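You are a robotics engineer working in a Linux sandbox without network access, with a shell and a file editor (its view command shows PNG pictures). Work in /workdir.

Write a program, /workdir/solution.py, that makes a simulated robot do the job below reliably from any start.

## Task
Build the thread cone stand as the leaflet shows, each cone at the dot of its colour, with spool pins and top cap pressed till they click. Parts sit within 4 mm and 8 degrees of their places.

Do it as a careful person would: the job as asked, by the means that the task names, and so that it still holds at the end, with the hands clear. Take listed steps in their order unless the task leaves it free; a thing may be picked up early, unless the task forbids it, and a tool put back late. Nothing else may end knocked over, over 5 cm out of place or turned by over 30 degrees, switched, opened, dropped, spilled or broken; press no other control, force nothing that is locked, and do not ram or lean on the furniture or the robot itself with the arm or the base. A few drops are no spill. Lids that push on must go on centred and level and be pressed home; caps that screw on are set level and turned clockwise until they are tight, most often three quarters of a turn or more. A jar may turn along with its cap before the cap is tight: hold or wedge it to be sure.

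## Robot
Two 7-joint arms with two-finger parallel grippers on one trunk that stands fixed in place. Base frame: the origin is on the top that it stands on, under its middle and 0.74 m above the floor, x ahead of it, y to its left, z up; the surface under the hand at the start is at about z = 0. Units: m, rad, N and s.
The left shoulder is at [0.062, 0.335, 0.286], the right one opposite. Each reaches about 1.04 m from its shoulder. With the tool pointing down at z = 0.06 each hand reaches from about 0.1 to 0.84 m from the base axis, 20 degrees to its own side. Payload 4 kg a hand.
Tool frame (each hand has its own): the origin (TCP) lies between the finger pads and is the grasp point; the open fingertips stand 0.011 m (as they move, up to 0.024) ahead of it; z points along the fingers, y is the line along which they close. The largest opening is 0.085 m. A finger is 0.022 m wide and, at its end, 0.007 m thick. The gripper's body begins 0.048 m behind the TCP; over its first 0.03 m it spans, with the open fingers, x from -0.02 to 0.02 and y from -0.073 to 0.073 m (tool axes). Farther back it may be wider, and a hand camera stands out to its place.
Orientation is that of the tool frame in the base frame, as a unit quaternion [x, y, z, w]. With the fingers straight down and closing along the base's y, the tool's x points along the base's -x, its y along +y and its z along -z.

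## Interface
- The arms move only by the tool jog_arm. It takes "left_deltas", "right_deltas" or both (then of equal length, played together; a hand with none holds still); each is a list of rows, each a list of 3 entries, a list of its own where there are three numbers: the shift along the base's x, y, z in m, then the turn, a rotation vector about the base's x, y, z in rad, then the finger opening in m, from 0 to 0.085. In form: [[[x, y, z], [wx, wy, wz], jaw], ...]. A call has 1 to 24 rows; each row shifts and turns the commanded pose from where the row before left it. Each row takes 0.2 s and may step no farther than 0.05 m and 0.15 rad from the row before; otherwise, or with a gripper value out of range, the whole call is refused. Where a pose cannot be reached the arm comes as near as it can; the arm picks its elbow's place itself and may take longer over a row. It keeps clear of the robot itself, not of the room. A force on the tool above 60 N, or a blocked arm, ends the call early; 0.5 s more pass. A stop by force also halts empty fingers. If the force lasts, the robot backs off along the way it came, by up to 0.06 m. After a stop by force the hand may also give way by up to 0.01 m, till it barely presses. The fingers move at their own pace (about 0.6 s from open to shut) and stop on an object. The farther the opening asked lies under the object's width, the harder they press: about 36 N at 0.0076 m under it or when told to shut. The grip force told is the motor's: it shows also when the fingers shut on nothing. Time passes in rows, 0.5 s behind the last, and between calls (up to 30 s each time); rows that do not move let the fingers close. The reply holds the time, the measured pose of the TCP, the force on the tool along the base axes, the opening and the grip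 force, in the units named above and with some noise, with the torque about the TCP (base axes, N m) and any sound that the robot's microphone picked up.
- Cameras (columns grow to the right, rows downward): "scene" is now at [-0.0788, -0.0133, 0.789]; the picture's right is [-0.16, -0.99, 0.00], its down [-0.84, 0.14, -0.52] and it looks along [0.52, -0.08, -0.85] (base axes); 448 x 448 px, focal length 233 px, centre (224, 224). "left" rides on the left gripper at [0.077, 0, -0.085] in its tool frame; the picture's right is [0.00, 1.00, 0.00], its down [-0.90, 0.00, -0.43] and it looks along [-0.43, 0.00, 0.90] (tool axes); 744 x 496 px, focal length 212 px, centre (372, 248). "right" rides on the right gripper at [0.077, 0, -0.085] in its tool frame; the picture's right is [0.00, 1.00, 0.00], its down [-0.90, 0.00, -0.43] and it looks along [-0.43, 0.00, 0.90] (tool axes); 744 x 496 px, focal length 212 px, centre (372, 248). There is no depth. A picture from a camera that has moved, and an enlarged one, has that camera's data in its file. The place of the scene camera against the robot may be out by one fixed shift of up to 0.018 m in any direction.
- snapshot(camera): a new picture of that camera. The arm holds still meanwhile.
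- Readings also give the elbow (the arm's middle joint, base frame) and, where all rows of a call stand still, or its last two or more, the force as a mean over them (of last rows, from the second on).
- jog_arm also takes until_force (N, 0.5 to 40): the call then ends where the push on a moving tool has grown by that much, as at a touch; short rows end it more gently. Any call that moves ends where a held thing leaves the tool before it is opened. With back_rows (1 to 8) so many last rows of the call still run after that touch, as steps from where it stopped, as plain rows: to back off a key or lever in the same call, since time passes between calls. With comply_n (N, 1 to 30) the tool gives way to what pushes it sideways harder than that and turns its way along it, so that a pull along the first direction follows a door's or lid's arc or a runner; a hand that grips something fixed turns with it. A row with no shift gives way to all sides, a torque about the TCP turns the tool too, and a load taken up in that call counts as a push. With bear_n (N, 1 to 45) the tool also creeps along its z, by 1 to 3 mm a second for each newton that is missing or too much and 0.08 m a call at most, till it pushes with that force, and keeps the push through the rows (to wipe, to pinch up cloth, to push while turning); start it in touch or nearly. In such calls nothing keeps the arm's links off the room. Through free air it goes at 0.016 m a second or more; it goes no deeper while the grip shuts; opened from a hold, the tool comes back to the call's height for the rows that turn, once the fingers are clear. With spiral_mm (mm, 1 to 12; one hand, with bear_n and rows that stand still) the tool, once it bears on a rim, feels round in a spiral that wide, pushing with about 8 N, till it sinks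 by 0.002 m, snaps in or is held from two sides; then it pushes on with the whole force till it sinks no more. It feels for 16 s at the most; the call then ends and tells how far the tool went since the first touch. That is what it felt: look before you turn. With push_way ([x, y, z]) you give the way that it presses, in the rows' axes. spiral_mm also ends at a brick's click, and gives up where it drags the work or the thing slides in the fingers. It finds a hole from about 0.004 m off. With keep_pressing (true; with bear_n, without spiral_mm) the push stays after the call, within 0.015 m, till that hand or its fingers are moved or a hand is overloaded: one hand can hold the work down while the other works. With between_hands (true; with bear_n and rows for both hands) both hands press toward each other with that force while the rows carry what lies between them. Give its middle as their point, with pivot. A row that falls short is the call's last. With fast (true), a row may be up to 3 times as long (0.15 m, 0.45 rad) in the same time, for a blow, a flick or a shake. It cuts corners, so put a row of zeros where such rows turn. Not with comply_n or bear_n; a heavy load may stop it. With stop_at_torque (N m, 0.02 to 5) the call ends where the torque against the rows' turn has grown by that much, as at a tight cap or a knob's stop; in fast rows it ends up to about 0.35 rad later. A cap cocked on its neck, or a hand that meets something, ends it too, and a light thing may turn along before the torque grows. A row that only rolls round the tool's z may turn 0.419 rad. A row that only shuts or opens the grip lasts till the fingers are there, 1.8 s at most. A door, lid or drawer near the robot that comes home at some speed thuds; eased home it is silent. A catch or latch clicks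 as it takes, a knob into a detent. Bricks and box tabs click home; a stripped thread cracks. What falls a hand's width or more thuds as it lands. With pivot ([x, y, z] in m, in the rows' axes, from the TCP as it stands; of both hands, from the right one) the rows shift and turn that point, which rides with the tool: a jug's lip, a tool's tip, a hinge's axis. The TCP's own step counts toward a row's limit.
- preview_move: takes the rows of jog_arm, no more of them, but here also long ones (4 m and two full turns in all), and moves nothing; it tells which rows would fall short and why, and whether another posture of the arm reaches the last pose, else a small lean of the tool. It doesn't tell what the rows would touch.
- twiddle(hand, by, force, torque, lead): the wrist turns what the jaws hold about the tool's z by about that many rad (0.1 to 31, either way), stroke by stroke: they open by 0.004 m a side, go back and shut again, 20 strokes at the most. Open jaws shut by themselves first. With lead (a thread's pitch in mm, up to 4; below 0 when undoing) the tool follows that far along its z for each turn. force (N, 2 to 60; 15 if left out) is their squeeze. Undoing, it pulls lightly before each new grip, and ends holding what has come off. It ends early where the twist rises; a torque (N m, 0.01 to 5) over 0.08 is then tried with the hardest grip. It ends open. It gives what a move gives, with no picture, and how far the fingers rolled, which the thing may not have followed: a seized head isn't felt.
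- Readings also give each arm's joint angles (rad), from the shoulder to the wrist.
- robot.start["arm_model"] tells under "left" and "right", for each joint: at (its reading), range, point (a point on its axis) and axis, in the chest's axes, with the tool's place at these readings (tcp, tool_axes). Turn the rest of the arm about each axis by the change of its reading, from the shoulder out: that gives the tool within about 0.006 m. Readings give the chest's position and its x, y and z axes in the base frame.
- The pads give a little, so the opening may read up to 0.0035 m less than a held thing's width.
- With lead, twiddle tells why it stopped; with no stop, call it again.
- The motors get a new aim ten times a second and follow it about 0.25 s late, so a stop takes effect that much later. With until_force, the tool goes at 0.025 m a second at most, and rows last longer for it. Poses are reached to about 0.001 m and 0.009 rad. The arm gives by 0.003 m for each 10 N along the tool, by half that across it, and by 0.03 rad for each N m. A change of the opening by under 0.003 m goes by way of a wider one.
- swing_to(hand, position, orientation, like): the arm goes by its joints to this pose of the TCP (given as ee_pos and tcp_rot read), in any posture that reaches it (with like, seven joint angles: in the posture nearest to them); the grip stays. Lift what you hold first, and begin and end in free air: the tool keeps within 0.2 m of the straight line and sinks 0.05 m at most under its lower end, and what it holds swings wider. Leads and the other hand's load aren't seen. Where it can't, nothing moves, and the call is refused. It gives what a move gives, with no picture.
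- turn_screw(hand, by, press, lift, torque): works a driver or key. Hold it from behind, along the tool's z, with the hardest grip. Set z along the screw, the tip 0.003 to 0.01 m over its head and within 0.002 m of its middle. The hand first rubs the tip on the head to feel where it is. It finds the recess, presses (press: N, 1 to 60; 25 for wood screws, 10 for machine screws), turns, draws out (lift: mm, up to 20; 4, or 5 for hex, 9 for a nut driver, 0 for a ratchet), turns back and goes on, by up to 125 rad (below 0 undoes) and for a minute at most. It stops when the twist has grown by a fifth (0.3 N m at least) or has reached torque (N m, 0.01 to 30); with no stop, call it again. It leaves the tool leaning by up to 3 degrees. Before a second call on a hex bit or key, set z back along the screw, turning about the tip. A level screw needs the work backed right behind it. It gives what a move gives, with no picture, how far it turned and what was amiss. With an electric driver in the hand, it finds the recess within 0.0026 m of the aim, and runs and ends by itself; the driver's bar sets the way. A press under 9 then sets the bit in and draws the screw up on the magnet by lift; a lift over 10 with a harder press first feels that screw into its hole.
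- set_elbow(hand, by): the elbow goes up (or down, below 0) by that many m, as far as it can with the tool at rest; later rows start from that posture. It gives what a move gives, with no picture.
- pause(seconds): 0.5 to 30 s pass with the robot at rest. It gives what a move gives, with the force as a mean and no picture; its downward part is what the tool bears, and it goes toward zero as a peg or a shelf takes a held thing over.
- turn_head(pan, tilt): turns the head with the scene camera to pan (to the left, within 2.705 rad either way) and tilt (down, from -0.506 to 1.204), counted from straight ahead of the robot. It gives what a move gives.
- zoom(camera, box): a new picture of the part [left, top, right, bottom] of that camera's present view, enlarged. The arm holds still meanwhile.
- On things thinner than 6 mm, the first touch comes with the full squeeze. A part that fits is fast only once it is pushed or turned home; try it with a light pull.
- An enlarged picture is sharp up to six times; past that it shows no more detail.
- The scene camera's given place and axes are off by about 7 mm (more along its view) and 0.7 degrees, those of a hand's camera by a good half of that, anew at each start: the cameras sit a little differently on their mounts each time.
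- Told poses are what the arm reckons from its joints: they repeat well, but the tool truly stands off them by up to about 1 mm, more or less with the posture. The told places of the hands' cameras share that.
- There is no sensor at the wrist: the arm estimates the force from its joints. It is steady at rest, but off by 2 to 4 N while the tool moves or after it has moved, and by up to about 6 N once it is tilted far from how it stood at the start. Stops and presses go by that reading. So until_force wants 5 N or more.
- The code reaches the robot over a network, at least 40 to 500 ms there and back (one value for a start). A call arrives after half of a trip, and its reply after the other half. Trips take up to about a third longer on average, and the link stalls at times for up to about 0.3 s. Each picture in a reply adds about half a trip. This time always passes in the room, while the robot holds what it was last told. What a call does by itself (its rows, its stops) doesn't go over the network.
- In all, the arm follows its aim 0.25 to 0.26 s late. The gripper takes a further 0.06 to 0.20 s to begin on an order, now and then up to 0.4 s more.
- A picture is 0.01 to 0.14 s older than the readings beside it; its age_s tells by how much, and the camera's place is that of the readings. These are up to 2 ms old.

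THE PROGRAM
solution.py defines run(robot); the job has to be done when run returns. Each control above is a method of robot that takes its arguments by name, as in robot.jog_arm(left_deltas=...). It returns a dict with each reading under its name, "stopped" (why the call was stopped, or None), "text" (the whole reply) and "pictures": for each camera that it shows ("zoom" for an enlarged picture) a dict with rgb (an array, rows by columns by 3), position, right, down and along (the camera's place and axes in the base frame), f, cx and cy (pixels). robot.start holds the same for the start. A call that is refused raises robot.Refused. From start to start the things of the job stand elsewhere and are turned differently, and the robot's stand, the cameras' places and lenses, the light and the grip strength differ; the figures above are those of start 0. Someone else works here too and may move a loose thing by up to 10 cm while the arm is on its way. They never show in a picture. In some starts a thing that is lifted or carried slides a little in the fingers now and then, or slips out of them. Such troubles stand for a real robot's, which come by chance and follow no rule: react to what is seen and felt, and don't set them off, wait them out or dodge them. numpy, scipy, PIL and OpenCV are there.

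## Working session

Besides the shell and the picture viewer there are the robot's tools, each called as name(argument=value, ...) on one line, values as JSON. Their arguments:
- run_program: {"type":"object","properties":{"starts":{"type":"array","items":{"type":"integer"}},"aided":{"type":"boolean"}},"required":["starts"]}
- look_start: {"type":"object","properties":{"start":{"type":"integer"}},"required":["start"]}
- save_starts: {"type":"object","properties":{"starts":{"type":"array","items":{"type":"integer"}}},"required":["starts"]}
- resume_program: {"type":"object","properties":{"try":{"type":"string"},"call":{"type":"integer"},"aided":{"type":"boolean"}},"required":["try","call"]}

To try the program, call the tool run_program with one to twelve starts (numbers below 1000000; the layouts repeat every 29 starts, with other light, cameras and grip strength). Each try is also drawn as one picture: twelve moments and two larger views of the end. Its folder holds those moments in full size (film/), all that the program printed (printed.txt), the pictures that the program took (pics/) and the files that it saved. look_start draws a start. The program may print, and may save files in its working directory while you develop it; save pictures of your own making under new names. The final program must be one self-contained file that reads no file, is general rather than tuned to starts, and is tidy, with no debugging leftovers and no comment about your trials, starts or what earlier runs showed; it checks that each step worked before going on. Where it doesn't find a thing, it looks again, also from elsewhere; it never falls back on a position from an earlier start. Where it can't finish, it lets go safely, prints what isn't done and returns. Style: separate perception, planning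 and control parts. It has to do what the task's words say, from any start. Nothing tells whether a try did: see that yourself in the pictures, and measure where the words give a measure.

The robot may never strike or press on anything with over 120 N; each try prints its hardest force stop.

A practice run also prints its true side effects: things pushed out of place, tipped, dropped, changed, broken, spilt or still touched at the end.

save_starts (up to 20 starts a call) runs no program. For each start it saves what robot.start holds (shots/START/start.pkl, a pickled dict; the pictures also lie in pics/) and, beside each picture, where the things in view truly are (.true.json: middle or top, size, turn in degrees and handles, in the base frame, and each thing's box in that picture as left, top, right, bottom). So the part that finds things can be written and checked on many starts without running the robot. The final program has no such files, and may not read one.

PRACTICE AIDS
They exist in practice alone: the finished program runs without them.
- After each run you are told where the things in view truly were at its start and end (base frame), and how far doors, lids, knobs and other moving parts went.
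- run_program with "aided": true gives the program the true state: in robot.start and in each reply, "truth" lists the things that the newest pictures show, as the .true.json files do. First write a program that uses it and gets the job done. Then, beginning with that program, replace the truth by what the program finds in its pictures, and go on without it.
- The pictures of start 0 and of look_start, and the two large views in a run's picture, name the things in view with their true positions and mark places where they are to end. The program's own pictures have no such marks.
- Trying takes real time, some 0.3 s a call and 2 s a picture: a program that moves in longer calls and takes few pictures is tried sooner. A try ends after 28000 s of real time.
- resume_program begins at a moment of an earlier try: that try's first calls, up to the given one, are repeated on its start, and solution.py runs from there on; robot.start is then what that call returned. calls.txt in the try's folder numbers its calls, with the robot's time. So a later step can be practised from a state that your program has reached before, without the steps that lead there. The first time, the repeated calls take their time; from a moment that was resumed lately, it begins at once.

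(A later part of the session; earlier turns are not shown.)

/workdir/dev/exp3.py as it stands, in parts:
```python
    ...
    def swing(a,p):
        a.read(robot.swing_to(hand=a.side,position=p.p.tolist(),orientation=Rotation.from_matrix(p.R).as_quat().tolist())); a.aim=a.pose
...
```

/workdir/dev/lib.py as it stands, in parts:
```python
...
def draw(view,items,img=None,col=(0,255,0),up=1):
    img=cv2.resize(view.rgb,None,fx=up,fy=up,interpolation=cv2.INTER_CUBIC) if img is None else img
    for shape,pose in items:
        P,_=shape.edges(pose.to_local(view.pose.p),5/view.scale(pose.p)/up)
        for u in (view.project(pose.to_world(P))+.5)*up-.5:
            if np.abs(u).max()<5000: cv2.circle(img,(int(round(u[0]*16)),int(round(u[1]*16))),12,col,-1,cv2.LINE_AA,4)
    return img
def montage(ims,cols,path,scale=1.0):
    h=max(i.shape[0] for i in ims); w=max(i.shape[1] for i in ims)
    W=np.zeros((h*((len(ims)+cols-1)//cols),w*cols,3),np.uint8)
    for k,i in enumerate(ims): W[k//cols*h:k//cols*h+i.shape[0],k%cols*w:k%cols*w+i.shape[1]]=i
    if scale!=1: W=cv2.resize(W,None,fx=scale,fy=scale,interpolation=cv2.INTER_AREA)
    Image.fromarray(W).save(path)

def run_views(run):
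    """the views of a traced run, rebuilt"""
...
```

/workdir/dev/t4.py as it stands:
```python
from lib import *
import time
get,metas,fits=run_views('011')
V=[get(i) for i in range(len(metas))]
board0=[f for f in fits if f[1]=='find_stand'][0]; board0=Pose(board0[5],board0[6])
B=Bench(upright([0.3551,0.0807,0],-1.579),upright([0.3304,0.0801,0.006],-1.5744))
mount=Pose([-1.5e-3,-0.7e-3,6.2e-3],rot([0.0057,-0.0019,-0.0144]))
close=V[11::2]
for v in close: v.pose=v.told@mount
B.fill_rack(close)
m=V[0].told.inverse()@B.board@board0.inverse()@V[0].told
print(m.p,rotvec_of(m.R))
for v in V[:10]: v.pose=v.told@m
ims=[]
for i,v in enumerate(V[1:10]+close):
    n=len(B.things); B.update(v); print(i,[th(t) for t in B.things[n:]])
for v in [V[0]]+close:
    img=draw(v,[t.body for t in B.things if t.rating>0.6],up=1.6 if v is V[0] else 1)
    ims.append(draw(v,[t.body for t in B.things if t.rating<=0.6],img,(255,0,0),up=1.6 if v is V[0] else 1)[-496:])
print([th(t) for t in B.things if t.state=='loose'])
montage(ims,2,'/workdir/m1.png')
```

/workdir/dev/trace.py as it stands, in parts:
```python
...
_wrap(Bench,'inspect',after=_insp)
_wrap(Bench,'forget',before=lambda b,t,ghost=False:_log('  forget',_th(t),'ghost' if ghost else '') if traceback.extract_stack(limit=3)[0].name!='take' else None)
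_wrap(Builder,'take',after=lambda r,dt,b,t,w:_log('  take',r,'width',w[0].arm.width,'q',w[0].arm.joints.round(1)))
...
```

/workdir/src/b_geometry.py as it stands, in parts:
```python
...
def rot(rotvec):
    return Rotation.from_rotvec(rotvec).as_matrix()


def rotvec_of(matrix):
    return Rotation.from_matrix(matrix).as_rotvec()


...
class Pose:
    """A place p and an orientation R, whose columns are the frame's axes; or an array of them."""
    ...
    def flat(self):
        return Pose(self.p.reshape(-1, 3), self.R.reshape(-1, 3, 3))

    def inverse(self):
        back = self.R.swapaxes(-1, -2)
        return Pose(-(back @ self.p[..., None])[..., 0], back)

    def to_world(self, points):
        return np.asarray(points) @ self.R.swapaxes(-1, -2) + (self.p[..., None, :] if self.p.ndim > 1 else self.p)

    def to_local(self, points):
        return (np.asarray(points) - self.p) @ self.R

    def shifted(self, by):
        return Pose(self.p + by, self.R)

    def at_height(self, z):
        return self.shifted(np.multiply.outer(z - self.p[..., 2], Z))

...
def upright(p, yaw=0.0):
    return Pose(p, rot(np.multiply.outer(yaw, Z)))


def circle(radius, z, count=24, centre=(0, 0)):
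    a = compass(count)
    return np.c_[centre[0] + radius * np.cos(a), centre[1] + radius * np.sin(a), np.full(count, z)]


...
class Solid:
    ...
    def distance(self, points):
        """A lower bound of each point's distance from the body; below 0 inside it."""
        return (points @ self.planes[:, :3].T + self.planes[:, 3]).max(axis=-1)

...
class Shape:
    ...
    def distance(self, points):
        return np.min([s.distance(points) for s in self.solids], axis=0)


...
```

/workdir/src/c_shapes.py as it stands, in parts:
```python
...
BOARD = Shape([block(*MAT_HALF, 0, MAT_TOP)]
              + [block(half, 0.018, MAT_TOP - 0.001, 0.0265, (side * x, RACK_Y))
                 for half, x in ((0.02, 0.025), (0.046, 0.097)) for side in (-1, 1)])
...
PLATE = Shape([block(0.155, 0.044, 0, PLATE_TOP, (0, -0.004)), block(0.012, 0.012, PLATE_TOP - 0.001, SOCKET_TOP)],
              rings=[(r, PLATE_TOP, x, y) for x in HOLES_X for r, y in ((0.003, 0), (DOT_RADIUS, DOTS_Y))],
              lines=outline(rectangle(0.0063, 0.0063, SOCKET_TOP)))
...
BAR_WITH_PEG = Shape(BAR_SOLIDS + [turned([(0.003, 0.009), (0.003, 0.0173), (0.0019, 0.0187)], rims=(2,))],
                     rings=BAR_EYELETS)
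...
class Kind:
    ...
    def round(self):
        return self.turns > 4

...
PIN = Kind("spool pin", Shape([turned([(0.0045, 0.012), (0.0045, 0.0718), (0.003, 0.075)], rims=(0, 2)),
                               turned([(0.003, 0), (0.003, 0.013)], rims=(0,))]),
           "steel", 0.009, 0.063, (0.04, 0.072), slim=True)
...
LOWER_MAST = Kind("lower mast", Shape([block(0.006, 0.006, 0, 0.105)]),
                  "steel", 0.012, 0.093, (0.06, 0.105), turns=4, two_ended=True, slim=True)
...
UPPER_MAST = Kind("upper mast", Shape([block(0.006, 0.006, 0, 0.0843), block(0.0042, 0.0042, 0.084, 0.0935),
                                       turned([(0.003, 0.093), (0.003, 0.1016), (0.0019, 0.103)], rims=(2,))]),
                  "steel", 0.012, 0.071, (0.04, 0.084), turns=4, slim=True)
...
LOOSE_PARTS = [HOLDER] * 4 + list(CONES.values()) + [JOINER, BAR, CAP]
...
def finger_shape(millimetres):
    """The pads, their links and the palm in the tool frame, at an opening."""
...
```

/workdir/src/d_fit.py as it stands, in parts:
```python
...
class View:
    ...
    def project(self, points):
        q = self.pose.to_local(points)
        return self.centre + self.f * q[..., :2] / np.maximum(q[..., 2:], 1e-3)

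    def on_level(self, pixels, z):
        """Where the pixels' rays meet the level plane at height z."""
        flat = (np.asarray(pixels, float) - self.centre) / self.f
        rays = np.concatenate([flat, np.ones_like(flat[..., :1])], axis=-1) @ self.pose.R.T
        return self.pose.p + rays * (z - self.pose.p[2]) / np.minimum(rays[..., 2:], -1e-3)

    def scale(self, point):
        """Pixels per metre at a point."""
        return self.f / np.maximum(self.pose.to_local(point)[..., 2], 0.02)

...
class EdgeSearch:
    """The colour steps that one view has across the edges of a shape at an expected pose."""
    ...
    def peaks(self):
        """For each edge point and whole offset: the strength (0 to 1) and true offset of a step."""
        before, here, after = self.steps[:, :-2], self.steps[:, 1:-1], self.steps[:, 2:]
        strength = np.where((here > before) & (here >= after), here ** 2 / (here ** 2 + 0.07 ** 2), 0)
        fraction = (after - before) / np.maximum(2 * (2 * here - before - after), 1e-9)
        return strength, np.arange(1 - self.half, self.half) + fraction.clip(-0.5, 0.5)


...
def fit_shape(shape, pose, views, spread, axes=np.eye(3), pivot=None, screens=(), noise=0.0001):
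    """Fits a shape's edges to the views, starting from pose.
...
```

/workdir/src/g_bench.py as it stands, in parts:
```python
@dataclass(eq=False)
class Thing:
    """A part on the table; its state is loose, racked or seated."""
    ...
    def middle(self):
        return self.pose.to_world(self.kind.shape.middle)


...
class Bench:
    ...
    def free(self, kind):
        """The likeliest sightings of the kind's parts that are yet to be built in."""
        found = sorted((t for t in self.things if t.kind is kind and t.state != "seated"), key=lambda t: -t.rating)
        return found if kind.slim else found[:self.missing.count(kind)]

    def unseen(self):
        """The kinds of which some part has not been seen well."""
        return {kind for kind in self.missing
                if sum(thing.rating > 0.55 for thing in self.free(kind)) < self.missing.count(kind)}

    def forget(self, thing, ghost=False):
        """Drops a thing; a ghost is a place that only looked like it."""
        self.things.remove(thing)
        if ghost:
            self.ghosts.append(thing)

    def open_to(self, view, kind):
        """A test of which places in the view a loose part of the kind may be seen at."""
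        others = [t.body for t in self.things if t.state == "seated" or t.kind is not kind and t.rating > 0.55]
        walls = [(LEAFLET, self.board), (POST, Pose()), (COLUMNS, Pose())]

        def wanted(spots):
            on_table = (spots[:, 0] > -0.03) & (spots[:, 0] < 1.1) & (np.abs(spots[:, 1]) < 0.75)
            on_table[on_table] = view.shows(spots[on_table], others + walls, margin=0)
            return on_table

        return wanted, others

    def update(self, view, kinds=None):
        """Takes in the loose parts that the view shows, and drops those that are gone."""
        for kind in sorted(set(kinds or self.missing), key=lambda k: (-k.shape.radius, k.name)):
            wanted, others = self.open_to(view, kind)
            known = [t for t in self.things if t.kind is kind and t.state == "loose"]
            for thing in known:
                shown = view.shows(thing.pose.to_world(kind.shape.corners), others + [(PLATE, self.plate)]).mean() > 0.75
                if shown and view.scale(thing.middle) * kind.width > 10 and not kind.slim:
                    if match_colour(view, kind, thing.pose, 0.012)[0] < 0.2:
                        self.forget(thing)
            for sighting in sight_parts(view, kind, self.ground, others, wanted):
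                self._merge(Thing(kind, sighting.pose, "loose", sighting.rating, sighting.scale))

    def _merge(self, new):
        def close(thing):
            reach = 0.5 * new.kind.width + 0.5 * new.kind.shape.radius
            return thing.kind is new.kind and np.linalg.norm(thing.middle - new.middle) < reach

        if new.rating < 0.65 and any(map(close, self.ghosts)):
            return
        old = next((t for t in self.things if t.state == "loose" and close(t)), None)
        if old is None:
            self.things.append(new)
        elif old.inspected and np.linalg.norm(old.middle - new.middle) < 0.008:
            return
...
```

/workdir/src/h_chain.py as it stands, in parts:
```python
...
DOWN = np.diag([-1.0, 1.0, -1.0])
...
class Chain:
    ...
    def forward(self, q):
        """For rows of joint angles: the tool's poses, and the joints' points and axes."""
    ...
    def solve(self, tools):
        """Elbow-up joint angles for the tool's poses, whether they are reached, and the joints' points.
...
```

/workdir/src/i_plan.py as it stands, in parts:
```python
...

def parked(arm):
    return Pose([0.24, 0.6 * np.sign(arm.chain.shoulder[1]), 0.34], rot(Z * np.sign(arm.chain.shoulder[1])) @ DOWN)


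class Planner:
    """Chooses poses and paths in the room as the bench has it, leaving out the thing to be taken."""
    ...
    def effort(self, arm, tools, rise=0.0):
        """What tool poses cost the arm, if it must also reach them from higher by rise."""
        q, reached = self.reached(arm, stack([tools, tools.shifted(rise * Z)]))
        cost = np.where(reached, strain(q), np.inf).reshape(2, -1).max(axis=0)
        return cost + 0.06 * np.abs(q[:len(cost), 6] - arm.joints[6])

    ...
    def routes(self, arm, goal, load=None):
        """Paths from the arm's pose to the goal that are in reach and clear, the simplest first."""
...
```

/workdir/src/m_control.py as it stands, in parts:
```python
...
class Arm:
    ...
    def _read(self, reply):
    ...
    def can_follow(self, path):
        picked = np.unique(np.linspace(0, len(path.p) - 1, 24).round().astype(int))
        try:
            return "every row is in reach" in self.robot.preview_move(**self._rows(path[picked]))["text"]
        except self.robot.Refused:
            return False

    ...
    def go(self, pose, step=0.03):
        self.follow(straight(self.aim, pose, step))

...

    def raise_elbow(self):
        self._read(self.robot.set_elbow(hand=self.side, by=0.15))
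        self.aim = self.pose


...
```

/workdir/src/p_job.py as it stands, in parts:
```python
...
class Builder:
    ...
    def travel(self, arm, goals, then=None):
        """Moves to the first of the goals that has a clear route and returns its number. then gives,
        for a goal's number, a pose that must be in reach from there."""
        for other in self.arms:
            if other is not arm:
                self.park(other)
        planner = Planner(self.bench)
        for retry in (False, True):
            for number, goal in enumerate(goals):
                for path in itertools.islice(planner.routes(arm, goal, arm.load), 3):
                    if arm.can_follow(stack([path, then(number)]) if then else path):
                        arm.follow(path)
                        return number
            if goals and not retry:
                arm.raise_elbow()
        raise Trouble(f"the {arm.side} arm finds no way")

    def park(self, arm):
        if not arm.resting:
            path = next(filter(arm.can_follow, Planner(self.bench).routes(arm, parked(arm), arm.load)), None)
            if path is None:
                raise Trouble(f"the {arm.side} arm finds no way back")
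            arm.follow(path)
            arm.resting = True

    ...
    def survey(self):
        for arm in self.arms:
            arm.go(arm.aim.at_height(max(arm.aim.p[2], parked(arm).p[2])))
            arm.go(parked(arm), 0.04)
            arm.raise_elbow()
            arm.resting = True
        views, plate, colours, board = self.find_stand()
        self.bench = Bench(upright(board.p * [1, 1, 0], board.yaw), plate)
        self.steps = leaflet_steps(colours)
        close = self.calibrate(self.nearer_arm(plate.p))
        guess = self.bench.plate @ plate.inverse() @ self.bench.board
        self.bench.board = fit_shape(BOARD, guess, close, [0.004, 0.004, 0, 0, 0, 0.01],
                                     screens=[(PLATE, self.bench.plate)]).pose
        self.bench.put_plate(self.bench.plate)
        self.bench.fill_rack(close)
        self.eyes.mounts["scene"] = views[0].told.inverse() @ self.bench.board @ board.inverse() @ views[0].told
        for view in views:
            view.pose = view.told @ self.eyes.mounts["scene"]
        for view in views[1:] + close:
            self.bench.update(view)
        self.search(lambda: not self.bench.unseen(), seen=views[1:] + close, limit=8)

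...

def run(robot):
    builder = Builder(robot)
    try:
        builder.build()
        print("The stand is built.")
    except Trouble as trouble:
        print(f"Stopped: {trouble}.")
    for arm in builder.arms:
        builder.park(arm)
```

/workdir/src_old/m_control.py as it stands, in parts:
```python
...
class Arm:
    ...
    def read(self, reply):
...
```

View /workdir/m1.png

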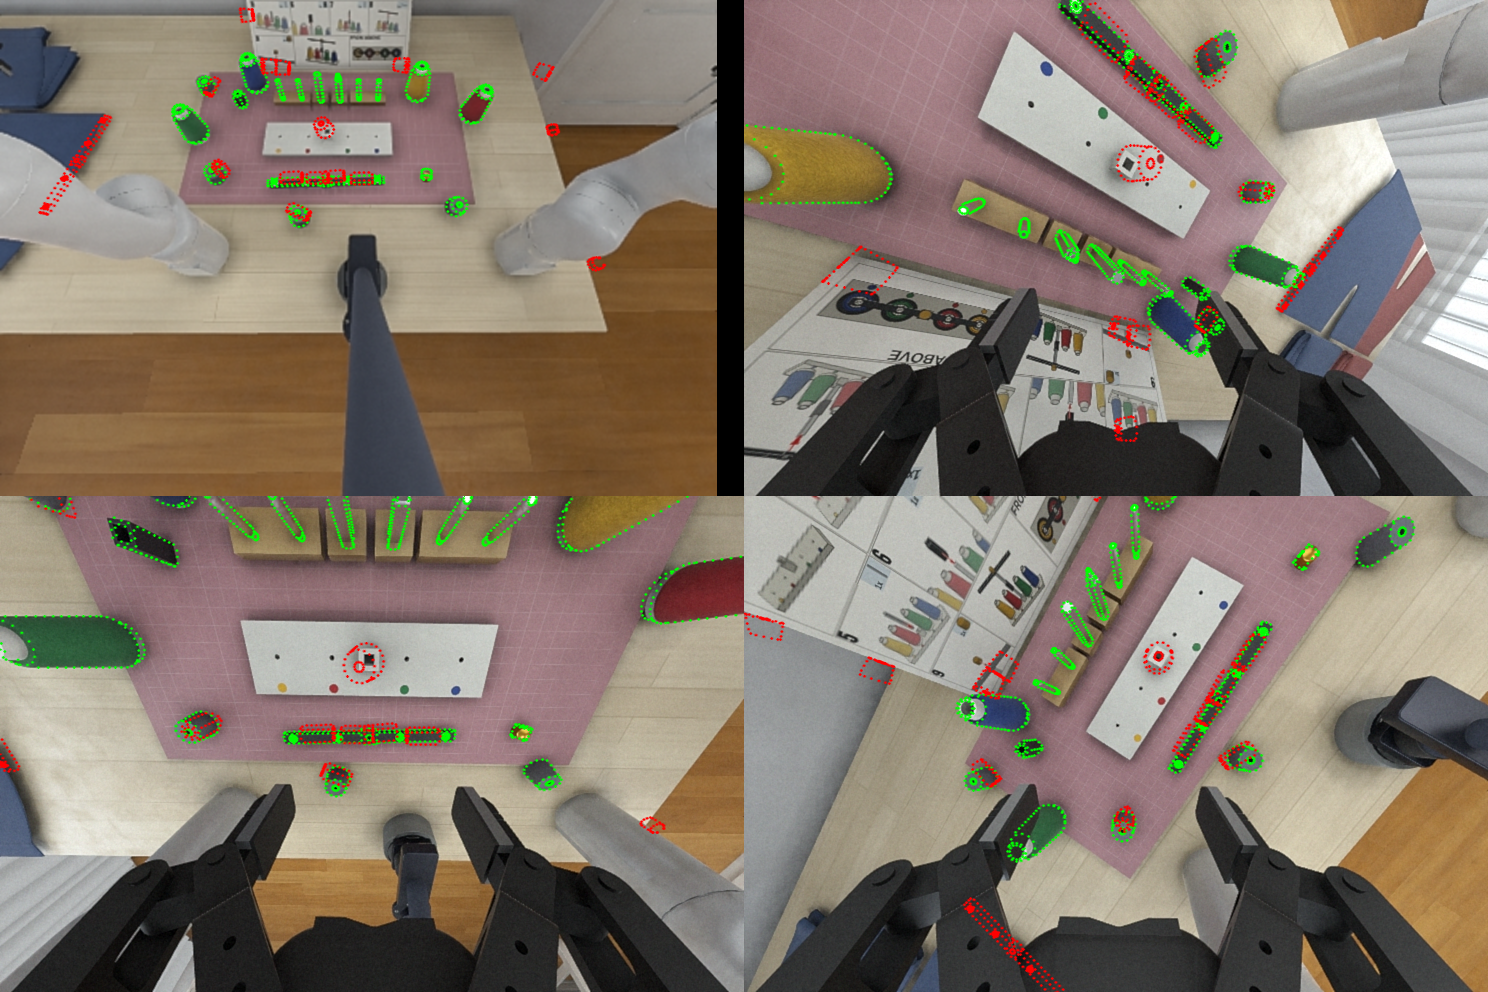

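```bash
cd /workdir && python3 - <<'EOF'
import re
def sub(path,a,b,cnt=1):
    s=open(path).read(); assert a in s,(path,a); open(path,'w').write(s.replace(a,b,cnt))
sub('src/i_plan.py','''def parked(arm):
    return Pose([0.24, 0.6 * np.sign(arm.chain.shoulder[1]), 0.34], rot(Z * np.sign(arm.chain.shoulder[1])) @ DOWN)
''','''def parked(arm):
    """Tool poses beside the work, out of the other arm's way, with the wrist's roll near its middle."""
    side = np.sign(arm.chain.shoulder[1])
    return upright([0.3, 0.6 * side, 0.38], np.pi + 0.85 * side + np.array([0, -1.3, 1.3])) @ Pose(R=DOWN)
''')
sub('src/m_control.py','''    def raise_elbow(self):
''','''    def swing(self, pose):
        """Goes to the pose by the joints, into the posture with the elbow up."""
        like = self.chain.solve(pose.flat())[0][0]
        self._read(self.robot.swing_to(hand=self.side, position=pose.p.tolist(), like=like.tolist(),
                                       orientation=Rotation.from_matrix(np.array(pose.R)).as_quat().tolist()))
        self.aim = self.pose

    @property
    def elbow_droop(self):
        """How far the elbow is below the highest place that it could have."""
        return self.chain.solve(self.pose.flat())[2][0, 3, 2] - self.chain.forward(self.joints[None])[1][0, 3, 2]

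    def raise_elbow(self):
''')
sub('src/p_job.py','''            path = next(filter(arm.can_follow, Planner(self.bench).routes(arm, parked(arm), arm.load)), None)
''','''            planner = Planner(self.bench)
            goals = [parked(arm)[i] for i in np.argsort(planner.effort(arm, parked(arm)))]
            path = next((path for goal in goals for path in planner.routes(arm, goal, arm.load) if arm.can_follow(path)), None)
''')
sub('src/p_job.py','''            arm.go(arm.aim.at_height(max(arm.aim.p[2], parked(arm).p[2])))
            arm.go(parked(arm), 0.04)
            arm.raise_elbow()
''','''            arm.go(arm.aim.at_height(parked(arm)[0].p[2]))
            arm.swing(parked(arm)[0])
''')
sub('src/p_job.py','''        planner = Planner(self.bench)
        for retry in (False, True):
''','''        if arm.elbow_droop > 0.05:
            arm.raise_elbow()
        planner = Planner(self.bench)
        for retry in (False, True):
''')
sub('src/g_bench.py','''                self._merge(Thing(kind, sighting.pose, "loose", sighting.rating, sighting.scale))
''','''                self._merge(Thing(kind, sighting.pose, "loose", sighting.rating, sighting.scale))
            self._prune()

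    def _prune(self):
        """Drops the doubtful sightings that lie within a better one, or are one too many of their kind."""
        for thing in sorted(self.things, key=lambda t: t.rating):
            if thing.state == "loose" and not thing.inspected:
                within = any(other.rating > thing.rating and
                             other.kind.shape.distance(other.pose.to_local(thing.middle)) < 0.3 * thing.kind.width
                             for other in self.things)
                if within or thing.rating < SURE and thing not in self.free(thing.kind):
                    self.forget(thing)
''')
s=open('src/g_bench.py').read().replace('rating > 0.55','rating > SURE').replace('''@dataclass(eq=False)
class Thing:''','''SURE = 0.6


@dataclass(eq=False)
class Thing:''')
open('src/g_bench.py','w').write(s)
sub('src/p_job.py','t.rating > 0.55','t.rating > SURE')
sub('dev/trace.py',"if traceback.extract_stack(limit=3)[0].name!='take' else None","if traceback.extract_stack(limit=4)[0].name not in('take','_prune') else None")
sub('dev/trace.py',"def run(robot):\n","def run(robot):\n    pickle.dump({k:v for k,v in robot.start.items() if k!='pictures'},open('start.pkl','wb'))\n")
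EOF
cd dev && python3 t4.py | tail -1; cd .. && ./dev/build.sh dev/trace.py
```

```text
['cone holder(0.152,-0.209,0.019 T13 r0.79)', 'top cap(0.227,-0.150,0.017 T90 r0.79)', 'red cone(0.402,-0.287,0.056 T6 r0.65)', 'cone holder(0.231,0.337,0.022 T0 r0.82)', 'green cone(0.345,0.408,0.061 T0 r0.74)', 'guide bar(0.216,0.080,0.011 T0 r0.75)', 'blue cone(0.502,0.281,0.061 T0 r0.70)', 'yellow cone(0.470,-0.149,0.061 T0 r0.67)', 'mast joiner(0.438,0.311,0.030 T0 r0.75)', 'cone holder(0.132,0.135,0.016 T0 r0.76)', 'cone holder(0.492,0.415,0.022 T0 r0.83)']
```

run_program(starts=[1])

```text
start 1: the program crashed; ended at 72 s after 38 calls; force stops 0; side effects: cones pin0 is still touched; picture: runs/012_start1/film.png
truly, at the start (base frame, m): cone holder middle [0.231, 0.337, 0.023], turned -74.0 degrees; yellow thread cone middle [0.471, -0.147, 0.062], turned 96.0 degrees; cone holder middle [0.492, 0.416, 0.023], turned -61.0 degrees; red thread cone middle [0.405, -0.289, 0.059], turned 25.0 degrees; cone holder middle [0.133, 0.135, 0.017], turned 98.0 degrees; green thread cone middle [0.344, 0.406, 0.062], turned 63.0 degrees; cone holder middle [0.155, -0.208, 0.021], turned -93.0 degrees; blue thread cone middle [0.5, 0.281, 0.062], turned 171.0 degrees; lower mast middle [0.451, 0.105, 0.059], turned -90.0 degrees; mast joiner middle [0.438, 0.312, 0.03], turned -96.0 degrees; upper mast middle [0.451, 0.055, 0.058], turned -90.0 degrees; thread guide bar middle [0.216, 0.08, 0.011], turned -88.0 degrees; spool pin middle [0.451, 0.205, 0.051], turned -90.0 degrees; spool pin middle [0.451, 0.155, 0.051], turned -90.0 degrees; spool pin middle [0.451, 0.005, 0.051], turned -90.0 degrees; spool pin middle [0.451, -0.045, 0.051], turned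 -90.0 degrees
truly, at the end (base frame, m): cone holder middle [0.231, 0.337, 0.023], turned -74.0 degrees; yellow thread cone middle [0.471, -0.147, 0.062], turned 96.0 degrees; cone holder middle [0.492, 0.416, 0.023], turned -61.0 degrees; red thread cone middle [0.405, -0.289, 0.059], turned 25.0 degrees; cone holder middle [0.133, 0.135, 0.017], turned 98.0 degrees; green thread cone middle [0.344, 0.406, 0.062], turned 63.0 degrees; cone holder middle [0.155, -0.208, 0.021], turned -93.0 degrees; blue thread cone middle [0.503, 0.344, 0.062], turned 172.0 degrees; lower mast middle [0.451, 0.105, 0.059], turned -90.0 degrees; mast joiner middle [0.438, 0.312, 0.03], turned -96.0 degrees; upper mast middle [0.451, 0.055, 0.058], turned -90.0 degrees; thread guide bar middle [0.216, 0.08, 0.011], turned -88.0 degrees; spool pin middle [0.316, 0.199, 0.067], turned -106.0 degrees; spool pin middle [0.451, 0.155, 0.051], turned -90.0 degrees; spool pin middle [0.451, 0.005, 0.051], turned -90.0 degrees; spool pin middle [0.451, -0.045, 0.051], turned -90.0 degrees
6,0.218,0.020 T97 r0.41) 
[43s c28 p16]   forget cone holder(0.566,0.265,0.018 T102 r0.48) 
[43s c28 p16]   forget cone holder(0.780,0.356,0.018 T96 r0.57) 
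[43s c28 p16] survey cpu 15.2 board [0.3564 0.0816 0.    ] -1.586 scene [ 0.9 55.1  3.3] ['yellow cone', 'red cone', 'green cone', 'blue cone']
[43s c28 p16] things: cone holder(0.152,-0.208,0.019 T13 r0.81) cone holder(0.231,0.338,0.023 T0 r0.82) cone holder(0.132,0.136,0.017 T0 r0.77) green cone(0.345,0.410,0.061 T0 r0.75) cone holder(0.493,0.417,0.022 T0 r0.81) guide bar(0.216,0.081,0.011 T0 r0.75) red cone(0.405,-0.289,0.055 T2 r0.62) mast joiner(0.438,0.313,0.030 T0 r0.75) top cap(0.228,-0.150,0.017 T90 r0.80) blue cone(0.503,0.282,0.062 T0 r0.71) yellow cone(0.471,-0.148,0.060 T0 r0.67)
[43s c28 p16] == STEP spool pin -0.118
[43s c28 p16]   choose spool pin(0.453,0.205,0.050 T0 r1.00) insp left cost 0.1 pitch 0 tooltilt 0 held [-0.  -0.  75.2]  cpu 0.5
[61s c31 p17]    fit refit spool pin v16 d [-2.9  0.6 -0. ] rot [0. 0. 0.] sup 0.60 shown 0.75
[66s c34 p17]   forget spool pin(0.453,0.205,0.050 T0 r1.00) 
[68s c35 p17]   take True width 0.0087 q [ 0.4  0.5  0.1  1.9 -0.1  0.7  1.1]
[72s c38 p18]    fit measure_load spool pin v17 d [0.4 0.8 1.1] rot [ 0.3 -0.4 -0. ] sup 0.43 shown 0.90
[72s c38 p18]    fit measure_load spool pin v17 d [ 0.4  2.6 -2.2] rot [ 2.3 -0.4 -0.4] sup 0.47 shown 0.91
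[72s c38 p18] end, cpu 17
Traceback (most recent call last):
  File "solution.py", line 1851, in run
    try: _run(_Spy(robot))
         ~~~~^^^^^^^^^^^^^
  File "solution.py", line 1776, in run
    builder.build()
    ~~~~~~~~~~~~~^^
  File "solution.py", line 1764, in build
    self.install(step)
    ~~~~~~~~~~~~^^^^^^
  File "solution.py", line 1813, in g
    t=time.process_time(); r=f(*a,**k)
                             ~^^^^^^^^
  File "solution.py", line 1739, in install
    goal = self.sight_in(arm, step)
  File "solution.py", line 1707, in sight_in
    if not self.measure_load(arm, view) or gap(before, load.held) > 0.008:
           ~~~~~~~~~~~~~~~~~^^^^^^^^^^^
  File "solution.py", line 1691, in measure_load
    fit = fits[fits[1].support > fits[0].support + 0.05]
          ~~~~^^^^^^^^^^^^^^^^^^^^^^^^^^^^^^^^^^^^^^^^^^
TypeError: list indices must be integers or slices, not numpy.bool
```

```bash
cd /workdir && sed -i 's/fit = fits\[fits\[1\].support > fits\[0\].support + 0.05\]/fit = fits[1] if fits[1].support > fits[0].support + 0.08 else fits[0]/' src/p_job.py && sed -i 's/traceback.extract_stack(limit=4)\[0\].name not in/traceback.extract_stack(limit=3)[0].name not in/' dev/trace.py && cat > dev/fits.py <<'EOF'
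"""usage: fits.py RUN v1 v2 ... : shows the logged fits of these views (blue: start, green: result)"""
from lib import *
get,metas,fits=run_views(sys.argv[1])
S={x.name:x.shape for x in [PIN,LOWER_MAST,UPPER_MAST]+LOOSE_PARTS}; S.update(plate=PLATE,board=BOARD,peg=BAR_WITH_PEG)
ims=[]
for a in sys.argv[2:]:
    n=int(a.rstrip('r')); v=get(n); img=v.rgb.copy()
    for f in fits:
        if f[0]==n and not a.endswith('r'): draw(v,[(S[f[2]],Pose(f[5],f[6]))],img)
    cv2.putText(img,str(n),(5,22),0,0.7,(255,255,0),2); ims.append(img)
k=len(ims); montage(ims,min(k,2) if k<5 else 3,'/workdir/m1.png',1.0 if k<5 else 0.67)
EOF
cd dev && python3 fits.py 012 16 17 11 17r; head -30 ../runs/012_start1/printed.txt | cut -c1-200; cat ../runs/012_start1/calls.txt | tr '\n' ';'
```

```text
[21s c15 p10]    fit find_board board v0 d [0.2 2.1 8.8] rot [0.2 0.9 0.2] sup 0.70 shown 0.94
[21s c15 p10]    fit find_stand board v0 d [-5.2  0.4  5. ] rot [-1.   1.  -0.8] sup 0.65 shown 0.43
[21s c15 p10]   look left [0.35  0.074 0.024]
[30s c19 p12]   look left [0.35  0.074 0.024]
[35s c23 p14]   look left [0.35  0.074 0.024]
[39s c24 p14]     set_elbow {'hand': 'left', 'by': 0.15} ['left hand out of reach, approached as far as the arm can: row 1']
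[43s c28 p16] calibrated left 3 [-1.1  0.2  4.8] [ 0.006  -0.0025 -0.0149] plate [0.3309 0.0807 0.006 ] -1.574
[43s c28 p16]    fit survey board v11 d [2.5 0.4 0. ] rot [ 0.   0.  -0.1] sup 0.45 shown 0.77
[43s c28 p16]   forget mast joiner(0.219,0.184,0.016 T90 r0.41) 
[43s c28 p16]   forget mast joiner(0.226,-0.020,0.016 T90 r0.43) 
[43s c28 p16]   forget mast joiner(0.155,0.131,0.025 T2 r0.45) 
[43s c28 p16]   forget mast joiner(0.222,0.099,0.016 T90 r0.52) 
[43s c28 p16]   forget mast joiner(0.220,0.158,0.016 T90 r0.52) 
[43s c28 p16]   forget mast joiner(0.225,0.005,0.016 T90 r0.53) 
[43s c28 p16]   forget top cap(0.352,-0.474,0.011 T90 r0.43) 
[43s c28 p16]   forget top cap(0.479,-0.201,0.016 T0 r0.43) 
[43s c28 p16]   forget top cap(0.453,0.140,0.037 T80 r0.45) 
[43s c28 p16]   forget guide bar(0.274,0.681,0.005 T0 r0.47) 
[43s c28 p16]   forget mast joiner(0.220,0.154,0.016 T90 r0.44) 
[43s c28 p16]   forget mast joiner(0.228,0.002,0.016 T90 r0.49) 
[43s c28 p16]   forget mast joiner(0.225,0.062,0.016 T90 r0.50) 
[43s c28 p16]   forget cone holder(0.337,0.074,0.065 T20 r0.42) 
[43s c28 p16]   forget cone holder(0.565,0.255,0.018 T97 r0.45) 
[43s c28 p16]   forget mast joiner(0.219,-0.001,0.016 T90 r0.52) 
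[43s c28 p16]   forget mast joiner(0.216,0.063,0.016 T90 r0.53) 
[43s c28 p16]   forget cone holder(1.057,0.416,0.018 T96 r0.39) 
[43s c28 p16]   forget cone holder(0.556,0.218,0.020 T97 r0.41) 
[43s c28 p16]   forget cone holder(0.566,0.265,0.018 T102 r0.48) 
[43s c28 p16]   forget cone holder(0.780,0.356,0.018 T96 r0.57) 
[43s c28 p16] survey cpu 15.2 board [0.3564 0.0816 0.    ] -1.586 scene [ 0.9 55.1  3.3] ['yellow cone', 'red cone', 'green cone', 'blue cone']
1 1.7 s jog_arm;2 9.9 s swing_to;3 11.4 s jog_arm;4 19.4 s swing_to;5 20.7 s turn_head;6 20.9 s snapshot;7 21.3 s zoom;8 21.6 s zoom;9 21.9 s zoom;10 22.3 s zoom;11 22.6 s zoom;12 23.0 s zoom;13 23.3 s zoom;14 23.6 s zoom;15 24.0 s zoom;16 24.8 s preview_move;17 29.5 s jog_arm;18 29.7 s zoom;19 30.0 s snapshot;20 30.5 s preview_move;21 35.3 s jog_arm;22 35.5 s zoom;23 35.8 s snapshot;24 38.9 s set_elbow;25 39.1 s preview_move;26 42.6 s jog_arm;27 42.8 s zoom;28 43.2 s snapshot;29 58.0 s preview_move;30 60.7 s jog_arm;31 60.9 s zoom;32 62.2 s jog_arm;33 65.1 s jog_arm;34 66.4 s jog_arm;35 67.9 s jog_arm;36 68.3 s preview_move;37 71.6 s jog_arm;38 71.8 s zoom;
```

View /workdir/m1.png

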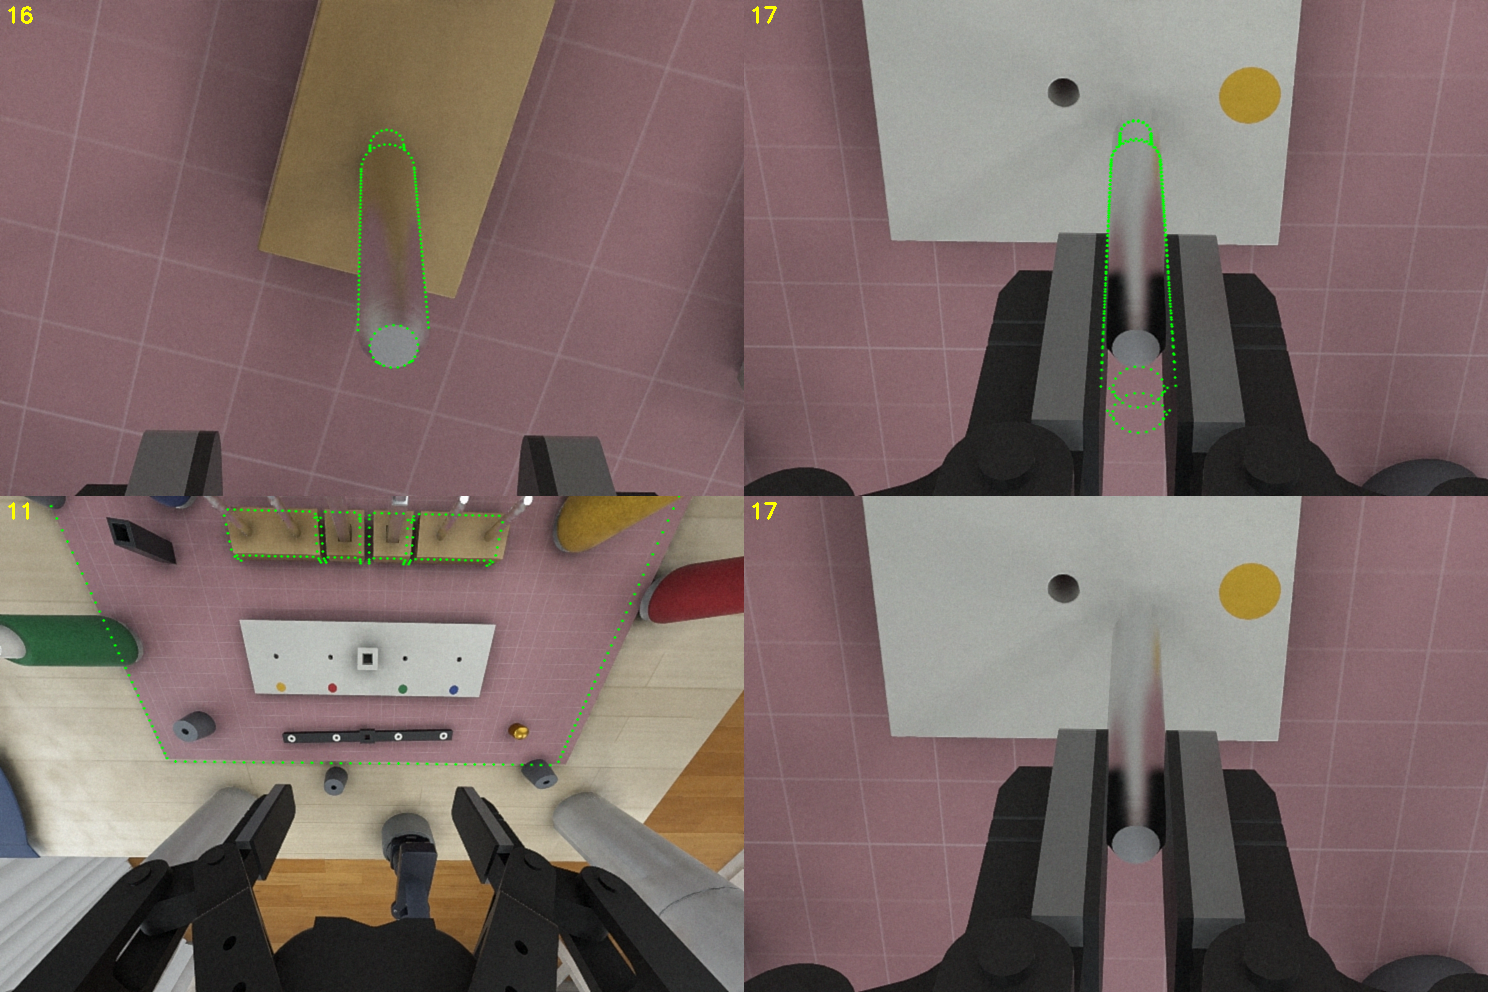

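```bash
cd /workdir/dev && cat > t5.py <<'EOF'
from lib import *
get,metas,fits=run_views('012')
v=get(17); f=[f for f in fits if f[0]==17][0]; P=Pose(f[3],f[4])
p,R,w,q=metas[17]['arms']['left']; tool=Pose(p,R)
print('tool',p,'held',(tool.inverse()@P).p,rotvec_of(R@DOWN.T))
print('pred top',v.project(P.to_world(np.array([[0,0,0.075]]))), v.scale(P.to_world(np.array([0,0,0.075]))))
u=np.array([1135.5-744,349.0])
top=P.to_world(np.array([0,0,0.075]))
for dz in (-0.004,-0.002,0,0.002):
    print(dz,tool.to_local(v.on_level(u,top[2]+dz)))
img=draw(v,[(PIN.shape,P),(finger_shape(9),tool)])
v2=get(16); p,R,w,q=metas[16]['arms']['left']; print(w,p); f=[f for f in fits if f[0]==16][0]; print(f[5])
img2=draw(v2,[(finger_shape(round(w*1000)),Pose(p,R))])
for im,vv,t,w in((img,v,tool,0.0087),(img2,v2,Pose(p,R),w)):
    for c in finger_shape(round(w*1000)).solids[0].corners.tolist()+finger_shape(round(w*1000)).solids[1].corners.tolist():
        cv2.circle(im,tuple(vv.project(t.to_world(np.array(c))).round().astype(int).tolist()),3,(255,0,0),-1)
montage([img,img2],2,'/workdir/m1.png')
EOF
sed -i 's/img=draw(v,\[(PIN.shape,P),(finger_shape(9),tool)\])/img=draw(v,[(PIN.shape,P)])/; s/^img2=.*/img2=v2.rgb.copy()/' t5.py; python3 t5.py
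```

```text
tool [0.315  0.1993 0.1154] held [ 0.0001 -0.      0.0754] [0.     0.0022 1.5637]
pred top [[393.3572 403.0739]] 8554.87448131393
-0.004 [ 0.0047 -0.0003  0.0044]
-0.002 [ 0.0063 -0.0003  0.0024]
0 [ 0.008  -0.0003  0.0004]
0.002 [ 0.0096 -0.0004 -0.0016]
0.0287 [0.454  0.205  0.1474]
[0.4504 0.2058 0.013 ]
```

View /workdir/m1.png

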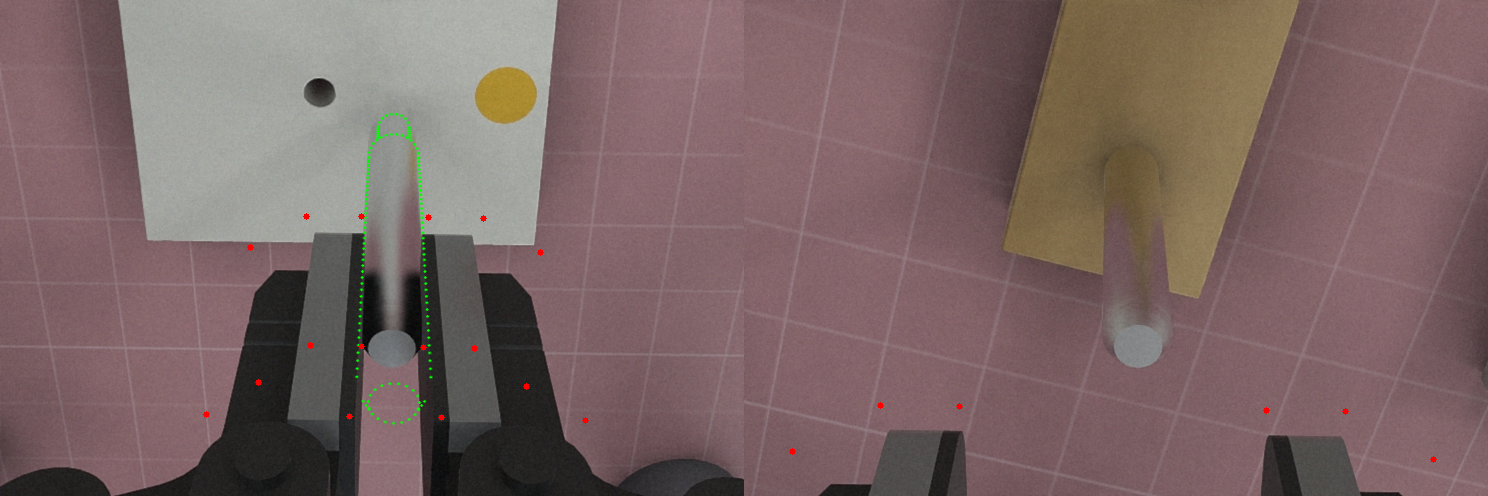

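```bash
cd /workdir && python3 -c "
import json
d=json.load(open('shots/1/pics/000_scene.true.json'))
print(d.keys()); 
for t in d['things'][3:5]+d['things'][-2:]: print(t)
"
```

```text
dict_keys(['time_s', 'things'])
{'name': 'red thread cone', 'centre': [0.405, -0.289, 0.059], 'size': [0.059, 0.059, 0.112], 'yaw': 25.0, 'tilt': 7, 'foot_top_z': [-0.002, 0.119], 'box': [297, 214, 319, 237]}
{'name': 'cone holder', 'centre': [0.133, 0.135, 0.017], 'size': [0.04, 0.04, 0.034], 'yaw': 98.0, 'tilt': 0, 'foot_top_z': [0.0, 0.034], 'box': [188, 284, 199, 297]}
{'name': 'spool pin', 'centre': [0.451, 0.005, 0.051], 'size': [0.009, 0.009, 0.075], 'yaw': -90.0, 'tilt': 0, 'foot_top_z': [0.013, 0.088]}
{'name': 'spool pin', 'centre': [0.451, -0.045, 0.051], 'size': [0.009, 0.009, 0.075], 'yaw': -90.0, 'tilt': 0, 'foot_top_z': [0.013, 0.088]}
```

```bash
cd /workdir/dev && cat > t5.py <<'EOF'
from lib import *
import time
get,metas,fits=run_views('012')
v=get(17); f=[f for f in fits if f[0]==17][0]; P=Pose(f[3],f[4])
p,R,w,q=metas[17]['arms']['left']; tool=Pose(p,R)
best=[]
for dz in np.arange(-0.004,0.018,0.002):
    t=time.time(); g=P.shifted(-dz*Z)
    fit=fit_shape(PIN.shape,g,[v],[0.0008,0.0005,0.0015,0.004,0.015,0.006],tool.R,tool.to_world(0.012*Z))
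    print(round(dz,3),(tool.inverse()@fit.pose).p*1000,np.degrees(rotvec_of(tool.R.T@fit.pose.R@P.R.T@tool.R)).round(1),round(fit.support,3),round(fit.shown,2),round(time.time()-t,2))
    best.append(fit)
b=max(best,key=lambda f:f.support)
S=EdgeSearch(v,PIN.shape,b.pose,b.pose.p,0.001,[])
st,pl=S.peaks(); m=(st*np.exp(-.5*(pl/1.2)**2)).max(1)
img=cv2.resize(v.rgb,None,fx=2,fy=2,interpolation=cv2.INTER_CUBIC)
for u,k in zip(S.pixels,m): cv2.circle(img,tuple(((u+.5)*2).astype(int).tolist()),2,(int(255*(1-k)),int(255*k),0),-1)
g=v.rgb.astype(float); g=((g-150)*4+128).clip(0,255).astype(np.uint8)
montage([img[100:850,500:1100],cv2.resize(g,None,fx=2,fy=2,interpolation=cv2.INTER_CUBIC)[100:850,500:1100]],2,'/workdir/m1.png')
EOF
python3 t5.py
```

```text
-0.004 [-0.5013 -0.3211 70.9359] [ 0.3 -0.3  0. ] 0.42 0.88 0.02
-0.002 [-0.5198 -0.356  72.9876] [ 0.3 -0.2  0. ] 0.409 0.9 0.02
0.0 [-0.7224 -0.3798 74.2803] [ 0.4 -0.3  0. ] 0.427 0.9 0.02
0.002 [-0.9656 -0.4317 78.2972] [ 0.4 -0.7  0. ] 0.448 0.92 0.02
0.004 [-0.8805 -0.4354 78.7568] [ 0.4 -0.4  0. ] 0.448 0.92 0.02
0.006 [-1.1253 -0.3503 84.8581] [ 0.1 -1.2  0. ] 0.526 0.91 0.02
0.008 [-1.2713 -0.3479 85.2295] [ 0.1 -1.   0. ] 0.533 0.91 0.02
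0.01 [-1.4318 -0.3435 85.627 ] [ 0.1 -0.9  0. ] 0.533 0.92 0.02
0.012 [-1.5837 -0.3409 85.9943] [ 0.1 -0.8  0. ] 0.533 0.92 0.02
0.014 [-1.7716 -0.4309 88.5707] [ 0.3 -0.8  0. ] 0.431 0.95 0.02
0.016 [-1.8721 -0.4295 91.4731] [ 0.3 -1.   0. ] 0.417 0.96 0.02
```

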